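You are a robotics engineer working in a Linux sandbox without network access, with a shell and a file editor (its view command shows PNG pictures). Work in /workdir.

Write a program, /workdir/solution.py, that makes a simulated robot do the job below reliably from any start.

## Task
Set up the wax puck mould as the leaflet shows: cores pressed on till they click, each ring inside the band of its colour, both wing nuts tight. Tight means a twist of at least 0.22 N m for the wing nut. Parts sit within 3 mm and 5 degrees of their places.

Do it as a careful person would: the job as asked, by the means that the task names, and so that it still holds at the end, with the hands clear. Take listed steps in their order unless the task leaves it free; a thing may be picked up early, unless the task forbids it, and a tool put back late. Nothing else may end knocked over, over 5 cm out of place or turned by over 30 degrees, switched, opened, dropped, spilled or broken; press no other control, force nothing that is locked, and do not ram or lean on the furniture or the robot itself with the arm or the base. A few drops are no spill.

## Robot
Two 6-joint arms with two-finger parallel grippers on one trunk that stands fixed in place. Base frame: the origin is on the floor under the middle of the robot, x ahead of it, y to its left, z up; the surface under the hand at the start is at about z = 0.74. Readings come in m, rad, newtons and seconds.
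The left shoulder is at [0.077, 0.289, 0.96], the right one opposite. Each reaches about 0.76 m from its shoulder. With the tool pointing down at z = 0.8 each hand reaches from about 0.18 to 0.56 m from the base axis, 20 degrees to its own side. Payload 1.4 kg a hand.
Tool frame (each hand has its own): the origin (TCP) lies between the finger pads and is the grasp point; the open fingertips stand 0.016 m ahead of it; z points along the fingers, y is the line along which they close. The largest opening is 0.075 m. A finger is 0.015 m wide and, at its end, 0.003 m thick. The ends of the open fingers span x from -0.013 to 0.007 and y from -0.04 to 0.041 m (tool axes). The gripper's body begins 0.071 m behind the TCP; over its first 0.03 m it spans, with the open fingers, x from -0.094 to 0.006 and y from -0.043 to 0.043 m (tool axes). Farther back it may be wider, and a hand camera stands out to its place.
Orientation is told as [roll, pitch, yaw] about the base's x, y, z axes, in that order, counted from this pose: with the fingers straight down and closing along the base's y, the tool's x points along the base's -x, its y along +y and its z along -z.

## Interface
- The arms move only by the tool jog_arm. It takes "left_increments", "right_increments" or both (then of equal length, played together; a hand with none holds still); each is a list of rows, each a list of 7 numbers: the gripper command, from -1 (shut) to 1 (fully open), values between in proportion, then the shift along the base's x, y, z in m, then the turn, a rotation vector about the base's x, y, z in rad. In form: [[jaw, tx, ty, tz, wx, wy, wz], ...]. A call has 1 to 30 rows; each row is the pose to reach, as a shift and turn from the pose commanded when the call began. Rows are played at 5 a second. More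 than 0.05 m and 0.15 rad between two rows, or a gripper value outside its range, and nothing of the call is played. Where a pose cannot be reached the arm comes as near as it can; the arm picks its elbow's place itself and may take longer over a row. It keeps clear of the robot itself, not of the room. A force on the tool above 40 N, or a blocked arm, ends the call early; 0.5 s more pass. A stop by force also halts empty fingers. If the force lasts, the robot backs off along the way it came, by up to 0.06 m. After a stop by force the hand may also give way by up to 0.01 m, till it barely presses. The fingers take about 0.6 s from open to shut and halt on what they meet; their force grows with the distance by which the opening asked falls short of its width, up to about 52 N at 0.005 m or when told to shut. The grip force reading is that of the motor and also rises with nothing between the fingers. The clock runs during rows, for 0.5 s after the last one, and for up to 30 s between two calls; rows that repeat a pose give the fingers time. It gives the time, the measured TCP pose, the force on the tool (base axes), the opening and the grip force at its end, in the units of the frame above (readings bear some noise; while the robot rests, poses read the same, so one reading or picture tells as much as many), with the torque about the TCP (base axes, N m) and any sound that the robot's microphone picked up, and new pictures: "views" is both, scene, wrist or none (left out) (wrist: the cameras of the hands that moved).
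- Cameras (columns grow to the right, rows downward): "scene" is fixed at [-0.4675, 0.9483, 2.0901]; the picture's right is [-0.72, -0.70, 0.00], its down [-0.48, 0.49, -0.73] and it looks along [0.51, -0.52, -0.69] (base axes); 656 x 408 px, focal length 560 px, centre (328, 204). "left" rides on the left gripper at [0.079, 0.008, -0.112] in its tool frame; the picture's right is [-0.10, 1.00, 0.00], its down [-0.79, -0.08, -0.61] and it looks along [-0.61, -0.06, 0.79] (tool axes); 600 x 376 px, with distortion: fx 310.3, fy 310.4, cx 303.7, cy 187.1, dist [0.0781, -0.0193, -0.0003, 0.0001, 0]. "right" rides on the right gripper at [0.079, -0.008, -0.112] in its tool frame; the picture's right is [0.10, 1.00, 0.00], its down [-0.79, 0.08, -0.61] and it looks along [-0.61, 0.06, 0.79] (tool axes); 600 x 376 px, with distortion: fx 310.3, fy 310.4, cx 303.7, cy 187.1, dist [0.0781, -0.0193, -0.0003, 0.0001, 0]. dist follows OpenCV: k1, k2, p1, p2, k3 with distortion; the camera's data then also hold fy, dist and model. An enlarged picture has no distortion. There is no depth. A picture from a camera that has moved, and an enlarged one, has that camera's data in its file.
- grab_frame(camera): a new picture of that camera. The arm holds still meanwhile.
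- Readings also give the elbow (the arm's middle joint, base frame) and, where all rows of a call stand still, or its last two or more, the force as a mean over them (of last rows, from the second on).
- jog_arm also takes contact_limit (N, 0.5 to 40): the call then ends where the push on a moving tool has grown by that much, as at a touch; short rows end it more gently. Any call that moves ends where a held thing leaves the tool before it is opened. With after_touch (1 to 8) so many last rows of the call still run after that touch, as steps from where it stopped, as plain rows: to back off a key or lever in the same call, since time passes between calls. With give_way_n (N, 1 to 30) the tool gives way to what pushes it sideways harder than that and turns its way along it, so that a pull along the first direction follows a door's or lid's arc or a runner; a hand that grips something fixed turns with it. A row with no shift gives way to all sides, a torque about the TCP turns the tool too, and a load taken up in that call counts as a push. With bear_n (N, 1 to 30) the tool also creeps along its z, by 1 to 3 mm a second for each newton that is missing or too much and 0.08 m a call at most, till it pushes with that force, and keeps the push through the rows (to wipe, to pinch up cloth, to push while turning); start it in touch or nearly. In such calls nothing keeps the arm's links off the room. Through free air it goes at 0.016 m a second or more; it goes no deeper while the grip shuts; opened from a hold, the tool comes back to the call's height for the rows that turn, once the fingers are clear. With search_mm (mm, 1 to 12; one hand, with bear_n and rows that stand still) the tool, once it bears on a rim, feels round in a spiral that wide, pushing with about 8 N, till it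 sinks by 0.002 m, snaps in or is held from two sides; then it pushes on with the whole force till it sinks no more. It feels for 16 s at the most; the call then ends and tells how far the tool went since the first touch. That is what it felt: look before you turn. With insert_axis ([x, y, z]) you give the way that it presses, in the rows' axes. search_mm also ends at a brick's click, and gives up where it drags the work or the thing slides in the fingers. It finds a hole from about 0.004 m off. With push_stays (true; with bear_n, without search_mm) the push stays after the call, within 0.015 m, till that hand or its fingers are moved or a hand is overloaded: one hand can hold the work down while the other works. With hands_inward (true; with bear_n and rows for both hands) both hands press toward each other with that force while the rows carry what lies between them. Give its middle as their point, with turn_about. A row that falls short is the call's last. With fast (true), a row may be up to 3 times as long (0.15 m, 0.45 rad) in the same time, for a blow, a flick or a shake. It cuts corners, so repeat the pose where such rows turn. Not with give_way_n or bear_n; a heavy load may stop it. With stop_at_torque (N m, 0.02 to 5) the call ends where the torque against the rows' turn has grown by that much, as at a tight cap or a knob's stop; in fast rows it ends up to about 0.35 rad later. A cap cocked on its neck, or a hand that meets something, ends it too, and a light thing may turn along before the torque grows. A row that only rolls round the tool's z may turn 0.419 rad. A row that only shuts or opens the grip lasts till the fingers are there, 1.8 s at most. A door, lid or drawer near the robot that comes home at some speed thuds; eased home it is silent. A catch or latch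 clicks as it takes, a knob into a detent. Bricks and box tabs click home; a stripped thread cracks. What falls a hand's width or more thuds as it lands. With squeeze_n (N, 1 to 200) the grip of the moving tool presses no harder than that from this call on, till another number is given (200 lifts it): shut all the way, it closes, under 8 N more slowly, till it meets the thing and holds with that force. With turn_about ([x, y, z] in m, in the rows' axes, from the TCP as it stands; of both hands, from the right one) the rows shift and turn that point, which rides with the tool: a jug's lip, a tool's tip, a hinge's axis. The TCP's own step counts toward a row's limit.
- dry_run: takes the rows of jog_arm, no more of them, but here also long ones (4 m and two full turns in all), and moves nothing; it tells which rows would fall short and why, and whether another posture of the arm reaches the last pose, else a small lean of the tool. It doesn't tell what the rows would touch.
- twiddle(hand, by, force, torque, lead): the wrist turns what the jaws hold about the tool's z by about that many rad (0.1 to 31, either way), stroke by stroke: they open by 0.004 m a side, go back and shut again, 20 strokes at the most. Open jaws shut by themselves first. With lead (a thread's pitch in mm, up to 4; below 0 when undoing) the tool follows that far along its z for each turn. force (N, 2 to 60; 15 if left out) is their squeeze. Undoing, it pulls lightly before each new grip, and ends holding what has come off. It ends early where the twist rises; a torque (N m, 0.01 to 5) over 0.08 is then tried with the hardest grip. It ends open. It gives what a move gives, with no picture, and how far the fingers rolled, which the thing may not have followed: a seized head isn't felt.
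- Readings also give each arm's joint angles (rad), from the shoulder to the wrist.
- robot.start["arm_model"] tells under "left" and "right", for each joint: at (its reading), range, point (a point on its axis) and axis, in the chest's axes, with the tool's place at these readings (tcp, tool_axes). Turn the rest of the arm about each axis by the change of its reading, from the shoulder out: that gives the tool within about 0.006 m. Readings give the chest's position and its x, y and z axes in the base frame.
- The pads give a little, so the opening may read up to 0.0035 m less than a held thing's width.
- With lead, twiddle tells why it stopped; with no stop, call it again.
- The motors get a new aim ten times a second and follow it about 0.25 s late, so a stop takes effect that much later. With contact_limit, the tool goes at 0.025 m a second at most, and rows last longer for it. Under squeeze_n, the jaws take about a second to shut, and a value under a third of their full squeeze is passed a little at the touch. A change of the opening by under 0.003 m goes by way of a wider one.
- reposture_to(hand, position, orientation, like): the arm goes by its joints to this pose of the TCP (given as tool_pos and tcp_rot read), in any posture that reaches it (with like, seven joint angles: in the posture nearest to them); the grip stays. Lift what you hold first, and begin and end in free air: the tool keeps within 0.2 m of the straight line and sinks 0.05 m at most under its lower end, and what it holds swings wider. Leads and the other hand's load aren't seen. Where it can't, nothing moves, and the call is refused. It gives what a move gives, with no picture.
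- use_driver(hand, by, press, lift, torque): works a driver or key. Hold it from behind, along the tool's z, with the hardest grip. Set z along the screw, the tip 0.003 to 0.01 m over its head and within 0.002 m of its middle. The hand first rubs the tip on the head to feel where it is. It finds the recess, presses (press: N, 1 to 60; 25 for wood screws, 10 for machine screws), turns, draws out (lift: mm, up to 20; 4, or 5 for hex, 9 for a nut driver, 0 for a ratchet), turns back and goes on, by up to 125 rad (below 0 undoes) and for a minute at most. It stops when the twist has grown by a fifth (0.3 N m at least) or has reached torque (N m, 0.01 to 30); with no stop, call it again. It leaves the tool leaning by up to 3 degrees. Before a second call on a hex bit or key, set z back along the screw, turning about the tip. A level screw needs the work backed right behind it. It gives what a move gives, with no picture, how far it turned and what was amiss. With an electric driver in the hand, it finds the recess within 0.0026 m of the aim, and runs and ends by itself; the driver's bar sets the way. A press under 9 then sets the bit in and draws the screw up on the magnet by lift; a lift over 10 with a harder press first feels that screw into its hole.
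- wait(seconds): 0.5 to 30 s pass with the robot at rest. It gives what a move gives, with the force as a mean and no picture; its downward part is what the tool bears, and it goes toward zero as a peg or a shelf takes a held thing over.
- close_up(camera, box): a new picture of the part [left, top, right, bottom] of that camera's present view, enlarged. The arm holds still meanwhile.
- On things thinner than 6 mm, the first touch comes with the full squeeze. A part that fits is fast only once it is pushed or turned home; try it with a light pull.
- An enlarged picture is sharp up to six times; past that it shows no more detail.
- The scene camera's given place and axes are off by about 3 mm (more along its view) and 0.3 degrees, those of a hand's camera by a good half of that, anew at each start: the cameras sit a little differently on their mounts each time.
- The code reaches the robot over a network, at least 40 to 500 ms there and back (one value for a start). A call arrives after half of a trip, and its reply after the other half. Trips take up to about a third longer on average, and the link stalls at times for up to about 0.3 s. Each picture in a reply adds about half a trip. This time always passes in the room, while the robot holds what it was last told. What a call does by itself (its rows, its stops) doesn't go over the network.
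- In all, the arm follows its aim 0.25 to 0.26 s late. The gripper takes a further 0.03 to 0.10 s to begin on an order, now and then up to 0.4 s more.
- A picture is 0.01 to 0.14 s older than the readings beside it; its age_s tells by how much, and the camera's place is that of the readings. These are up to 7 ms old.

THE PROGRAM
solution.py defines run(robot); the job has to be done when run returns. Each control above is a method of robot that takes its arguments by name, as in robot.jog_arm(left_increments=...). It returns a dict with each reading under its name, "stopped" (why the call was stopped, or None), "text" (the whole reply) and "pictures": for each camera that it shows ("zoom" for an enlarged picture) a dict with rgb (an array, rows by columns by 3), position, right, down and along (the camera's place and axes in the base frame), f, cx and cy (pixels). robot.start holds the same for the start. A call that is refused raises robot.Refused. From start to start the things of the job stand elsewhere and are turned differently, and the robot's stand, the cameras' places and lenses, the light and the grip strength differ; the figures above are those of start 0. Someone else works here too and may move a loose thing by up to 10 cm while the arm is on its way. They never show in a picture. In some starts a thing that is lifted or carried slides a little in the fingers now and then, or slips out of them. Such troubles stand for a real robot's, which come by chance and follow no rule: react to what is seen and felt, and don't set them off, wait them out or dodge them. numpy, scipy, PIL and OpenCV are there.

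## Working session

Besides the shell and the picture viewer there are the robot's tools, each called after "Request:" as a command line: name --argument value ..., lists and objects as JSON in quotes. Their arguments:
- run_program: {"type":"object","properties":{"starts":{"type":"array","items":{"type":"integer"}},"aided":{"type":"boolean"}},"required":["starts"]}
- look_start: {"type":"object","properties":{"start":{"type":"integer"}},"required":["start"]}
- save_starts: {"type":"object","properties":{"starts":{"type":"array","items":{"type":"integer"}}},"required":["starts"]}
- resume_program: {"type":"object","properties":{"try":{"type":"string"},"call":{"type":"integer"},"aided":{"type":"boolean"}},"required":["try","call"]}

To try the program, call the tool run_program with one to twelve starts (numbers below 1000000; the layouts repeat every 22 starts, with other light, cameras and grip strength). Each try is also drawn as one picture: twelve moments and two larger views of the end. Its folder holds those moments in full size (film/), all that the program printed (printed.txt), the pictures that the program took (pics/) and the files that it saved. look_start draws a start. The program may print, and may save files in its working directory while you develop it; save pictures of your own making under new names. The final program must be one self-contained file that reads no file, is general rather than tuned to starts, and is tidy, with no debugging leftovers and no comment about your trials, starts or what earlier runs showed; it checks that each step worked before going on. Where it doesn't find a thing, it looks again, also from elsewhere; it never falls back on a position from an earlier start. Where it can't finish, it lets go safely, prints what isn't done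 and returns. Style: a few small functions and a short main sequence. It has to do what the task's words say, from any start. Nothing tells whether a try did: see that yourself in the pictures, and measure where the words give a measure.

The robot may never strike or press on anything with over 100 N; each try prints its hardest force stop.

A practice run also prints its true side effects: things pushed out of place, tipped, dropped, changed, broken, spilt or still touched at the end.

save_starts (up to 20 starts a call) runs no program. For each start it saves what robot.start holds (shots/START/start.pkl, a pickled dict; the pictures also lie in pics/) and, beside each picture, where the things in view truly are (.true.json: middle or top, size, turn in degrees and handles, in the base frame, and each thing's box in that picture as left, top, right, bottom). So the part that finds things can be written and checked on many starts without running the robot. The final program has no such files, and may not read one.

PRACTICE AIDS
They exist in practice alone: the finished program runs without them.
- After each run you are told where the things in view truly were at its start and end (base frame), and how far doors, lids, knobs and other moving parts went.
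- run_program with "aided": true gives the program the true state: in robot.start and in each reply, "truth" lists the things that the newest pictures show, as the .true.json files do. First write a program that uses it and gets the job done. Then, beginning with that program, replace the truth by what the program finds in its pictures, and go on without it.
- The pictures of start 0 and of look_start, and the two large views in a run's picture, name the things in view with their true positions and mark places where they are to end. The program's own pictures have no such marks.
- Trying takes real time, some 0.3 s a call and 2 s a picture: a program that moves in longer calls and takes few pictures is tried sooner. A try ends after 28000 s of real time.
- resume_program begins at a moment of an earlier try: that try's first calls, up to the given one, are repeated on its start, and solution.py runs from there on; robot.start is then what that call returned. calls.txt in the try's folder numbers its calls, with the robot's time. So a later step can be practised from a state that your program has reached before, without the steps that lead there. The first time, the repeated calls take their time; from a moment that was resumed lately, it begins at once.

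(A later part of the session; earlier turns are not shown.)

View /tmp/a.png

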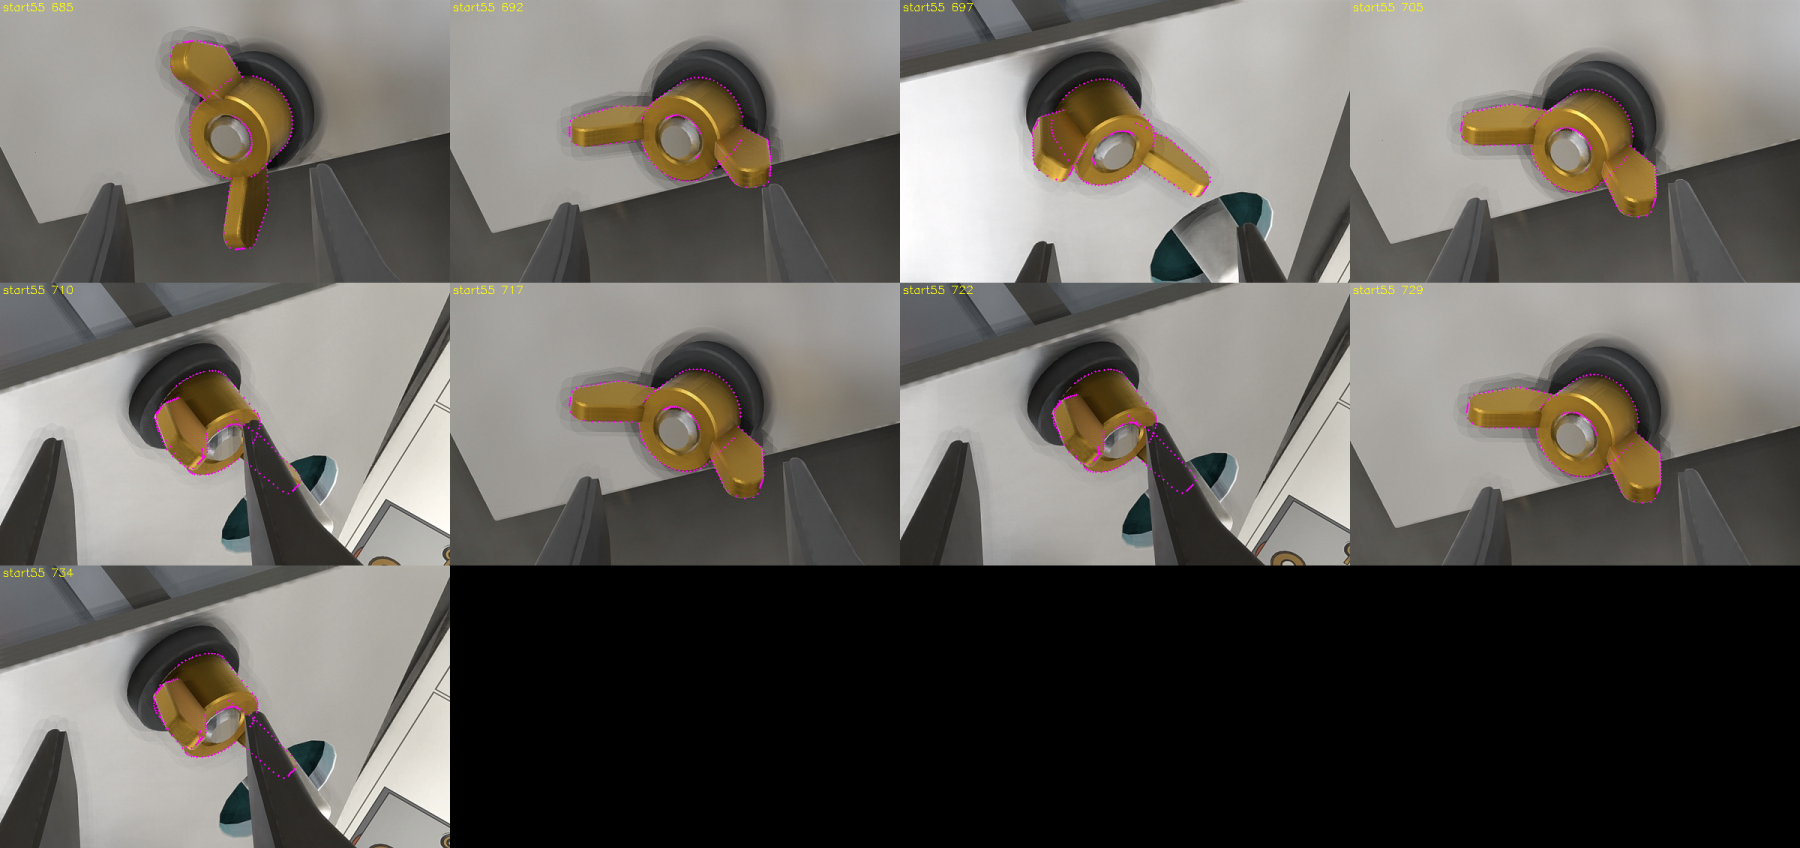

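```bash
cd /workdir; wc -l src/*; cat src/h_nuts.py src/y_main.py src/z_dev.py
```

```text
  150 src/a_geo.py
  136 src/b_view.py
  180 src/c_parts.py
   93 src/c_sight.py
  147 src/d_arm.py
  179 src/e_plan.py
  175 src/f_find.py
  172 src/g_work.py
   84 src/h_nuts.py
   32 src/y_main.py
   53 src/z_dev.py
 1401 total


# ---------------------------------------------------------------- tightening the nuts
# The half-open fingers stand on either side of the hub and push the wings round, like a slotted key.

ROLL = 1.87
TWIST = .45                        # N m at the wrist, whose own friction takes a part of it


def key_pose(arm, nut, floor, roll):
    """The tool's pose round a nut's hub at this roll of the wrist, leaning no more than the reach asks for."""
    frames = hand_frame(arm.bearing(nut), np.arange(0, .7, .01)) @ turn(Z, -roll)
    tools = shift(place_of(nut) + .006 * Z) @ frames @ shift(np.outer(np.clip(.01 * frames[:, 2, 0], -.003, .003), X))
    lowest = carried(tools, grid([-.0075, .0075], [-.0105, .0105], [.016]))[..., 2].min(1)
    tools = tools @ up((max(floor + .001, nut[2, 3] - .002) - lowest) / frames[:, 2, 2])
    return tools[np.argmax(np.minimum(arm.leeway(tools), .005))]


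def wind(arm, nut, floor):
    """Rolls the wrist to its end, in small steps once the nut resists; tells if the nut withstood the full twist."""
    def rolled():
        return np.arctan2(*(turn(Z, arm.bearing(nut))[:3, 1] @ arm.pose[:3, :2] * [-1, 1]))

    roll, resists, twist = rolled(), False, 0
    for _ in range(30):
        rolls = [roll - .05] if resists else np.linspace(roll, -ROLL, 9)[1:]
        keys = np.array([key_pose(arm, nut, floor, roll) @ up(.002) for roll in rolls])
        opening = 0 if twist > .2 else .018         # a grip on the hub keeps the fingers from riding up the wings
        with suppress(Failed):
            if arm.opening > opening:
                arm.grip(opening)
            arm.play(arm.way(arm.joints_to(keys)[0], .03), True, stop_at_torque=.4)
        twist, stop = arm.read("torque") @ -arm.pose[:3, 2], arm.reply["stopped"] or ""
        debug('  turned', round(rolls[-1], 2), round(rolled(), 2), round(twist, 2))
        if stop and "torque" not in stop and "left the tool" not in stop:
            raise Failed(stop)
        roll, resists = rolled() if stop else rolls[-1], "torque" in stop or twist > .12
        if twist > TWIST or roll < .15 - ROLL:
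            break
    return twist > TWIST


def stroke(arm, nut, floor):
    """Turns a nut by up to half a turn; returns its pose then, and whether it is tight."""
    def wings(nut):
        return wrapped(yaw_of(nut) - arm.bearing(nut) - .55, np.pi) + .55

    roll = wings(nut)
    rows = arm.way([arm.station(key_pose(arm, nut, floor, min(roll, ROLL)) @ up(-.028))], .1, .39)
    arm.play(np.vstack([rows, rows[-1]]), fast=True)
    nut = levelled(see(arm, NUT, nut, doubt(1.2, 1.5, .003, 1)))
    key = key_pose(arm, nut, floor, min(roll + wrapped(wings(nut) - roll, np.pi), ROLL))
    arm.go(key @ up(-.018), key, pace=.008)
    if norm(place_of(arm.pose - key)) > .005:
        arm.go(key)
    debug('  key', round(roll, 2), 'tilt', round(np.pi - tilt_of(key), 2), (step_between(key, arm.pose)[:3] * 1000).round(1), 'height', round((nut[2, 3] - floor) * 1000, 1))
    tight = norm(place_of(arm.pose - key)) < .009 and wind(arm, nut, floor) and nut[2, 3] - floor < .004
    nut = shift(place_of(nut)) @ turn(Z, arm.bearing(nut) + arm.joints[5] + .4)
    arm.aim = None
    if arm.opening == 0:
        arm.grip(.028)
    arm.opening = .028
    arm.go(arm.pose @ up(-.028))
    return nut, tight


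def tighten(bench, at):
    """Turns a nut till it is down on its washer and withstands the full twist."""
    floor = bench.seat(WASHER, at) @ up(WASHER.height)
    arm, other = sorted(bench.arms, key=lambda arm: -arm.side * floor[1, 3])
    debug('TIGHTEN', at, arm.name, '#%d' % (len(arm.robot.LOG) - 1))
    other.park()
    arm.opening = .028
    arm.travel(key_pose(arm, floor, floor[2, 3], 0) @ up(-.045))
    see_mould(bench, arm)
    floor = bench.seat(WASHER, at) @ up(WASHER.height)
    bench.fitted.remove((NUT, at))
    nut = levelled(see(arm, NUT, floor @ up(.004), doubt(2, 3, .003, 1)))
    bench.fitted.append((NUT, at))
    for _ in range(24):
        nut, tight = stroke(arm, nut, floor[2, 3])
        if tight:
            return bench.slack.remove(at)
    raise Failed("a wing nut does not get tight")


# ---------------------------------------------------------------- the job

PATIENCE = 7                       # setbacks in a row, with no step done between them


def left_to_do(bench):
    parts = [f"{len(bench.free_seats(kind))} x {kind.name} not fitted" for kind in SEATS if bench.free_seats(kind)]
    return parts + [f"{len(set(bench.slack))} x wing nut not tight"] * bool(bench.slack)


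def run(robot):
    bench, setbacks = Bench(robot), []
    while setbacks.count(left_to_do(bench)) < PATIENCE:
        try:
            free_hands(bench)
            if bench.base is None:
                get_bearings(bench, len(setbacks))
            take_stock(bench, len(setbacks))
            make_room(bench)
            assemble(bench)
            while bench.slack:
                tighten(bench, bench.slack[0])
            free_hands(bench)
            return print("The mould is set up.")
        except (Failed, robot.Refused) as trouble:
            print("Setback:", trouble)
            setbacks.append(left_to_do(bench))
    print("Not done:", ", ".join(left_to_do(bench)))
    with suppress(Failed, robot.Refused):
        free_hands(bench)

# ---- development only
import pickle, time, builtins, traceback, resource
cv2.setNumThreads(1)
np.set_printoptions(precision=3,suppress=True,linewidth=200,legacy='1.25')
T0=time.time(); LIMIT=55
class Logged:
    def __init__(s,robot):
        s._r=robot; s.start=robot.start; s.Refused=robot.Refused; s.LOG=[]; s._log('start',{},robot.start); s.truth=robot.start.get('truth')
    def _log(s,name,kw,rep):
        d={k:v for k,v in rep.items() if k!='pictures'}
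        if rep.get('pictures'): d['pics']={c:{**p,'rgb':cv2.imencode('.jpg',p['rgb'],[cv2.IMWRITE_JPEG_QUALITY,97,cv2.IMWRITE_JPEG_SAMPLING_FACTOR,cv2.IMWRITE_JPEG_SAMPLING_FACTOR_444])[1]} for c,p in rep['pictures'].items()}
        if rep.get('truth'): s.truth=rep['truth']
        s.LOG.append((name,kw,d))
    def note(s,**kw): s.LOG[-1][2].setdefault('note',{}).update(kw)
    def save(s): pickle.dump(s.LOG,open('log.pkl','wb'))
    def __getattr__(s,name):
        def f(**kw):
            if time.time()-T0>LIMIT*60 or len(s.LOG)>1600: raise RuntimeError('dev guard')
            rep=getattr(s._r,name)(**kw); s._log(name,kw,rep)
            if rep.get('stopped'): debug('  #%d stopped:'%(len(s.LOG)-1),rep['stopped'])
            if rep.get('heard'): debug('  #%d heard'%(len(s.LOG)-1),rep['heard'])
            return rep
        return f
_look=Arm.look
def _look2(self,*a,**k):
    v=_look(self,*a,**k); self.robot.note(pose=v.pose.copy(),tool=self.pose,arm=self.name,joints=self.joints,error=self.error.copy(),args=a); return v
Arm.look=_look2
_dbg=open('debug.txt','w',buffering=1)
def print(*a): builtins.print('#%d'%(len(ROBOT.LOG)-1),*a); debug('#%d'%(len(ROBOT.LOG)-1),*a)
def debug(*a): builtins.print(*a,file=_dbg)
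def debug_fit(arm,name,view,guess,fit,share,edges):
    arm.robot.note(kind=name,fit=fit,guess=guess,share=share,outline=outline_of(edges,view,fit))
    debug('  #%d see %s %.2f'%(len(arm.robot.LOG)-1,name,share),(step_between(guess,fit)*1000).round(1))
def state_of(b):
    return dict(arms=[{k:v for k,v in vars(a).items() if k not in('robot','reply','whole')} for a in b.arms],base=b.base,board=b.board,loose=[(t.kind.name,t.pose) for t in b.loose],fitted=[(k.name,at) for k,at in b.fitted])
def _keep(f):
    def g(bench,*a): ROBOT.note(state=pickle.dumps(state_of(bench))); return f(bench,*a)
    return g
move,tighten,take_stock=_keep(move),_keep(tighten),_keep(take_stock)
_run=run
def run(robot):
    global ROBOT
    ROBOT=Logged(robot); t=time.process_time()
    try: (globals().get('go') or _run)(ROBOT)
    finally: ROBOT.save(); debug('cpu',round(time.process_time()-t),resource.getrusage(0).ru_maxrss//1000)
def restore(robot,run,call):
    L=pickle.load(open(f'/workdir/runs/{run}/log.pkl','rb')); st=pickle.loads(L[call][2]['note']['state'])
    robot.start={**L[0][2],'pictures':{c:{**p,'rgb':cv2.imdecode(p['rgb'],1)} for c,p in L[0][2]['pics'].items()}}
    b=Bench(robot); rep=robot.wait(seconds=.5); K={k.name:k for k in SEATS}
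    for a,s in zip(b.arms,st['arms']): vars(a).update(s); a.reply=rep; a.joints=joints_for(a.side,a.reading())[0]
    b.base,b.board,b.loose,b.fitted=st['base'],st['board'],[Thing(K[n],p) for n,p in st['loose']],[(K[n],at) for n,at in st['fitted']]
    return b
```

```bash
cd /workdir; cat src/d_arm.py src/g_work.py
```

```text
# ---------------------------------------------------------------- one arm

WIDE_OPEN = .075
TRAVEL_HEIGHT = TABLE + .14


class Arm:
    """Moves one arm to true poses, by a model of how its readings are off."""

    def __init__(self, robot, name):
        self.robot, self.name, self.side = robot, name, 1 if name == "left" else -1
        self.reply, self.lash = robot.start, np.zeros(6)
        self.error = np.zeros(len(ERROR_SIZES))
        self.joints = joints_for(self.side, self.reading())[0]
        self.whole = View(robot.start["pictures"][name])
        self.mount = inv(self.reading()) @ self.whole.pose
        self.mounts_read = [self.mount]
        self.opening, self.aim, self.sound = WIDE_OPEN, None, ""
        self.tried = []            # where it has set out to grip since the last step was done

    def read(self, what):
        return np.array(self.reply[f"{self.name}_{what}"])

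    def reading(self):
        spin = Rotation.from_euler("xyz", self.read("tcp_rot")).as_rotvec()
        return shift(self.read("tool_pos")) @ turn(spin) @ DOWN

    @property
    def pose(self):
        return true_tool_pose(self.side, self.joints + self.lash, self.error)

    @property
    def aimed(self):
        return self.joints if self.aim is None else self.aim

    def joints_to(self, pose):
        aim = pose
        for _ in range(4):
            joints, slack = joints_for(self.side, aim)
            aim = pose @ inv(true_tool_pose(self.side, joints, self.error)) @ tool_pose(self.side, joints)
        return joints, slack

    def leeway(self, pose):
        """How far (m, or tenths of a rad) a pose lies inside the arm's reach and its joints' ranges."""
        joints, slack = self.joints_to(pose)
        return np.minimum(slack, np.minimum(joints - JOINT_RANGES[0], JOINT_RANGES[1] - joints).min(-1) / 10)

    def bearing(self, pose):
        return np.arctan2(*(place_of(pose) - shoulder(self.side))[1::-1])

    def station(self, pose):
        """The joint angles to aim at for a pose, drawn in if it is out of reach."""
        inward = min(self.joints_to(pose)[1] - MM, 0) * turn(Z, self.bearing(pose))[:3, 0]
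        end = self.joints_to(shift(inward) @ pose)[0]
        return np.clip(end - np.clip(self.lash + 3 * (self.joints + self.lash - end), -BACKLASH, BACKLASH), *JOINT_RANGES)

    def strain(self, at, forces):
        """How far each soft joint's aim must lie beyond it for a point on the tool to push with these forces."""
        places = place_of(tool_pose(self.side, self.joints + 1e-5 * np.eye(7, 6)) @ at)
        return forces @ (places[:6] - places[6]).T / 1e-5 / STIFFNESS

    def way(self, stations, pace, swing=.13):
        """Rows from the present aim through these joint angles, at most pace (m) and swing (rad) apart."""
        rows = [self.aimed]
        for end in stations:
            path = tool_pose(self.side, np.linspace(rows[-1], end, 11))
            steps = step_between(path[:-1], path[1:]) * 10
            count = int(max(norm(steps[:, :3], axis=1).max() / pace, norm(steps[:, 3:], axis=1).max() / swing)) + 1
            rows += list(np.linspace(rows[-1], end, count + 1)[1:])
        rows = np.array([rows[0], *rows, rows[-1], rows[-1]])
        return .28 * rows[:-2] + .44 * rows[1:-1] + .28 * rows[2:]      # eased, so that the soft arm doesn't swing

    def play(self, path, touching=False, **options):
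        """Plays rows of joint angles. Out of touch, the next call makes up for what these fell short."""
        jaw = float(np.clip(2 * self.opening / WIDE_OPEN - 1, -1, 1))
        for part in np.split(path, range(30, len(path), 30)):
            rows = step_between(tool_pose(self.side, self.aimed), tool_pose(self.side, part)).tolist()
            self.reply = self.robot.jog_arm(**{f"{self.name}_increments": [[jaw, *row] for row in rows]}, **options)
            before, self.joints = self.joints, joints_for(self.side, self.reading())[0]
            self.lash = np.clip(self.lash + before - self.joints, -BACKLASH, BACKLASH)
            self.sound = self.reply.get("heard") or self.sound
            self.aim = None if self.reply["stopped"] or "out of reach" in self.reply["text"] else part[-1]
            if self.reply["stopped"]:
                raise Failed(self.reply["stopped"])
        if not touching:
            self.aim = None

    def go(self, *poses, pace=.01):
        self.play(self.way(map(self.station, poses), pace))

    def travel(self, pose):
        """Goes up, across and down to a pose; if the arm is at full stretch on the way, it draws in and sets out anew."""
        for _ in range(3):
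            ends = np.array([up(max(TRAVEL_HEIGHT - end[2, 3], 0)) @ end for end in (self.pose, pose)])
            path = true_tool_pose(self.side, np.linspace(*map(self.station, ends), 4), self.error)
            path[:, 2, 3] = np.linspace(*ends[:, 2, 3], 4)
            self.go(*path, *[pose] * int(pose[2, 3] < TRAVEL_HEIGHT), pace=.04)
            if "out of reach" not in self.reply["text"] or norm(place_of(self.pose - pose)) < .03:
                return
            self.play(self.way([self.joints + [0, -.15, .15, 0, 0, 0]], .02))
        raise Failed(f"the {self.name} hand does not get where it should")

    def settle(self, pose, tolerance):
        for _ in range(4):
            miss = step_between(self.pose, pose)
            if norm(miss[:2]) > tolerance or abs(miss[2]) > 3 * tolerance or norm(miss[3:]) > .02:
                self.go(pose, pace=.007)

    def push(self, poses, downward, at=np.eye(4), pace=.005, sideways=(0,)):
        """Goes to a pose, or through several, and bears on it with each of these forces in turn."""
        forces = np.outer(downward, -Z) + np.outer(sideways, turn(Z, self.joints[0])[:3, 1])
        stations = [self.station(pose) for pose in poses.reshape(-1, 4, 4)]
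        self.play(self.way(stations + self.strain(at, forces), pace), True)

    def grip(self, opening, squeeze=200):
        self.opening, self.sound = opening, ""
        self.play(np.array([self.aimed] * 2), True, squeeze_n=squeeze)

    def holds(self, width):
        return self.opening == 0 and -.004 < self.read("finger_gap") - width < .002

    def park(self):
        rest = shift([.21, .48 * self.side, 1]) @ hand_frame(.8 * self.side, .1)
        if norm(step_between(self.pose, rest)[:3]) > .03:
            self.travel(rest)

    def look(self, box=None):
        """A picture from the hand's camera, or an enlarged part of it; its data also sharpen the joints' reading."""
        if box is None:
            view = View(self.robot.grab_frame(camera=self.name)["pictures"][self.name])
        else:
            view = View(self.robot.close_up(camera=self.name, box=box)["pictures"]["zoom"])
        self.mounts_read.append(inv(self.reading()) @ view.pose)
        self.joints = joints_for(self.side, view.pose @ inv(median_pose(self.mounts_read)))[0]
        view.pose = self.pose @ self.mount
        return view

    def look_at(self, point, radius):
        whole = self.whole
        whole.pose = self.pose @ self.mount
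        half = max(radius / whole.pixel_size(point) / whole.size[1], 1 / 12) * whole.size
        if half[0] > .45 * whole.size[0]:
            return self.look()
        middle = np.clip(whole.pixels(point), half, whole.size - half)
        return self.look([int(round(v)) for v in (*(middle - half), *(middle + half))])


# ---------------------------------------------------------------- moving parts

def approach(plan):
    """Brings the open hand over a thing and looks where it is; tells whether it lies as the plan expects."""
    arm, thing = plan.arm, plan.thing
    arm.opening = plan.opening
    arm.tried.append(plan.start @ plan.grasp)
    arm.travel(up(thing.kind.overlap + .022) @ plan.start @ plan.grasp)
    thing.pose = rested(see(arm, thing.kind, plan.start, doubt(5, 4, .01, .1), loose=True))
    return tilt_of(inv(plan.start) @ thing.pose) < .12 and norm(step_between(plan.start, thing.pose)[3:]) < .3


def pick(bench, plan):
    """Grips a thing and lifts it; returns where it sits in the hand."""
    arm, kind, seen, sink = plan.arm, plan.thing.kind, plan.thing.pose, 0
    arm.settle(up(kind.overlap + .005) @ seen @ plan.grasp, 2 * MM)
    for _ in range(3):
        tool = rested(seen) @ plan.grasp
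        arm.settle(up(.003) @ tool, MM)
        arm.push(up(-sink) @ tool, [0, 1.5 * (kind is WASHER or kind is NUT and plan.thing.lying)])
        with suppress(Failed):
            seen = see(arm, kind, rested(seen), doubt(1, 1, .005, .03))
        held, sink = inv(arm.pose) @ seen, np.clip(sink + (arm.pose - tool)[2, 3], 0, .005)
        debug('  grasp miss', place_of(plan.grasp @ held) * 1000)
        if (abs(place_of(plan.grasp @ held)) < [.0015, .003, max(.002, kind.tips / 3)]).all():
            break
    arm.grip(0, kind.squeeze)
    if not arm.holds(plan.width):
        raise Failed(f"the {kind.name} is not in the hand")
    bench.carrying, held = plan, shift(-Thing(kind, held).middle * Y) @ held
    with suppress(Failed):
        held = see_held(plan, held)
    arm.push(up([0, .03]) @ tool, [-kind.weight], held, .01)
    arm.aim = None
    return held


def let_go(bench, plan):
    arm, bench.carrying = plan.arm, None
    arm.grip(plan.width + .012)
    arm.aim = None
    clear = up(plan.thing.kind.height + .012) @ arm.pose
    arm.go(clear, shift(-.04 * clear[:3, 2] * [1, 1, 0]) @ clear, pace=.012)


def put_down(bench, plan, spot, held):
    arm, kind = plan.arm, plan.thing.kind
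    arm.travel(up(.025) @ spot @ inv(held))
    with suppress(Failed):
        held = see_held(plan, held)
    arm.go(up(.008) @ spot @ inv(held))
    arm.push(spot @ inv(held), [0, kind.weight + 1.5, kind.weight + .5], held)
    let_go(bench, plan)
    plan.thing.pose = rested(see(arm, kind, spot, doubt(3, 3, .01, .1), loose=True))


def peck(arm, kind, aim, held, force):
    """Touches a held part down on its guide with a slight wiggle; returns its pose, less the guide's height."""
    heights = kind.entry + np.array([1.5, -3.5, -3.5, -3.5, -3.5]) * MM
    arm.push(up(heights) @ aim @ inv(held), [-1.5] + 4 * [force], held, .005, [0, 0, 1.5, -1.5, 0])
    return up(-kind.entry) @ arm.pose @ held


def slip_on(bench, plan, held):
    """Brings a held part over its seat and feels it onto its guide; returns the pose to press it to, and its hold."""
    arm, kind = plan.arm, plan.thing.kind
    on_base, drift = inv(bench.base) @ plan.end, np.zeros(3)
    arm.travel(up(kind.entry + .03 - .018 * plan.lean) @ plan.end @ inv(held))
    for k in range(30):
        if k % 3 == 1 or k == 0:
            held = see_held(plan, held)
            if kind is not PLATE:
                see_mould(bench, arm)
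        if k == 0:
            on_base = shift(see_stud(bench, arm, plan.at) if plan.at in STUDS else drift) @ on_base
            arm.go(up(kind.entry + .006) @ bench.base @ on_base @ inv(held), pace=.005)
        spiral = kind.play * np.sqrt(max(k - 2, 0)) * turn(Z, 2.4 * k)[:3, 0] * [1 + plan.lean ** 2, 1, 1]
        spot = shift(turn(Z, arm.joints[0])[:3, :3] @ spiral) @ bench.base @ on_base
        miss = place_of(peck(arm, kind, shift(drift) @ spot, held, 1.5 + k / 20) - spot)
        debug('  peck', k, *[(turn(Z, -arm.bearing(spot))[:3, :3] @ v * 1000).round(1) for v in (place_of(spot - bench.base @ on_base), miss + place_of(spot - bench.base @ on_base))])
        if miss[2] < -.003:
            return shift(drift) @ spot, held
        drift -= .6 * miss * [1, 1, 0]
    raise Failed(f"the {kind.name} does not go on")


def press_home(arm, kind, aim, held):
    arm.push(aim @ inv(held), [1, kind.weight + 1.5], held)
    if kind is CORE:
        for force in 4, 7, 11, 15:
            if "snap" not in arm.sound:
                with suppress(Failed):
                    arm.push(aim @ inv(held), [force], held, .012)
        if "snap" not in arm.sound:
            raise Failed("the core does not click")
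    if kind is NUT:
        turning = [arm.station(aim @ turn(Z, -angle) @ inv(held)) for angle in SPINS[1:FIRST_TWIST + 1]]
        arm.play(arm.way(turning + arm.strain(held, -2 * Z), .01), True)
        aim = aim @ turn(Z, -SPINS[FIRST_TWIST])
    debug('  pressed', step_between(aim, arm.pose @ held) * 1000)
    arm.push(aim @ inv(held), [kind.weight + .3], held, .012)


def check_seated(bench, arm, thing, at):
    """Looks whether a part sits in its place, and if so counts it as fitted."""
    kind = thing.kind
    if kind is not PLATE:
        see_mould(bench, arm)
    off = inv(bench.seat(kind, at)) @ see(arm, kind, thing.pose, doubt(1.5, 2, .02, 1 if kind is NUT else .02))
    debug('  seated', place_of(off) * 1000, round(tilt_of(off), 3))
    if max(norm(off[:2, 3]), off[2, 3]) > .004 or tilt_of(off) > .08:
        raise Failed(f"the {kind.name} does not sit in its place")
    bench.loose.remove(thing)
    bench.fitted.append((kind, at))
    for arm in bench.arms:
        arm.tried = []


def move(bench, plan):
    """Carries out a plan and checks the outcome. If the thing lies otherwise than planned for, that is only noted."""
    if np.isinf(plan.cost):
        raise Failed("a part or its place is out of reach")
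    arm, thing, kind = plan.arm, plan.thing, plan.thing.kind
    debug('MOVE', kind.name, arm.name, plan.at, 'cost %.1f lean %.2f' % (plan.cost, plan.lean), place_of(plan.start), '#%d' % (len(arm.robot.LOG) - 1))
    bench.arms[arm.side > 0].park()
    if kind is PLATE and plan.at and not thing.fallen:              # once held, it hides the base from the camera
        on_base = inv(bench.base) @ plan.end
        arm.travel(up(.03) @ plan.end @ plan.grasp @ shift(.05 * plan.lean * (X - Z)))
        see_mould(bench, arm)
        plan.end = bench.base @ on_base
    if not approach(plan):
        return
    for at in bench.free_seats(kind):
        if kind is not CORE and norm(place_of(thing.pose - bench.seat(kind, at))[:2]) < .008:
            with suppress(Failed):
                return check_seated(bench, arm, thing, at)
    held = pick(bench, plan)
    if not plan.at:
        return put_down(bench, plan, plan.end, held)
    aim, held = slip_on(bench, plan, held)
    bench.carrying = None
    press_home(arm, kind, aim, held)
    let_go(bench, plan)
    thing.pose = bench.seat(kind, plan.at)
    check_seated(bench, arm, thing, plan.at)


def free_hands(bench):
    """Puts back what a hand still holds and draws both hands back."""
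    plan, bench.carrying = bench.carrying, None
    if plan and plan.arm.holds(plan.width):
        put_down(bench, plan, plan.start, inv(plan.grasp))
    for arm in bench.arms:
        if arm.opening < .025:
            arm.grip(max(arm.read("finger_gap") + .012, .028))
        arm.park()


def make_room(bench):
    for thing in bench.loose:
        if shut_in(bench, thing):
            move(bench, cheapest(best_plan(bench, thing, bench.cylinders(thing), spot) for spot in free_spots(bench, thing)[:4]))


def assemble(bench):
    for _ in range(60):
        if not bench.open_steps():
            return
        move(bench, next_move(bench, bench.open_steps()[0]))
    raise Failed("the parts keep lying otherwise than they look")
```

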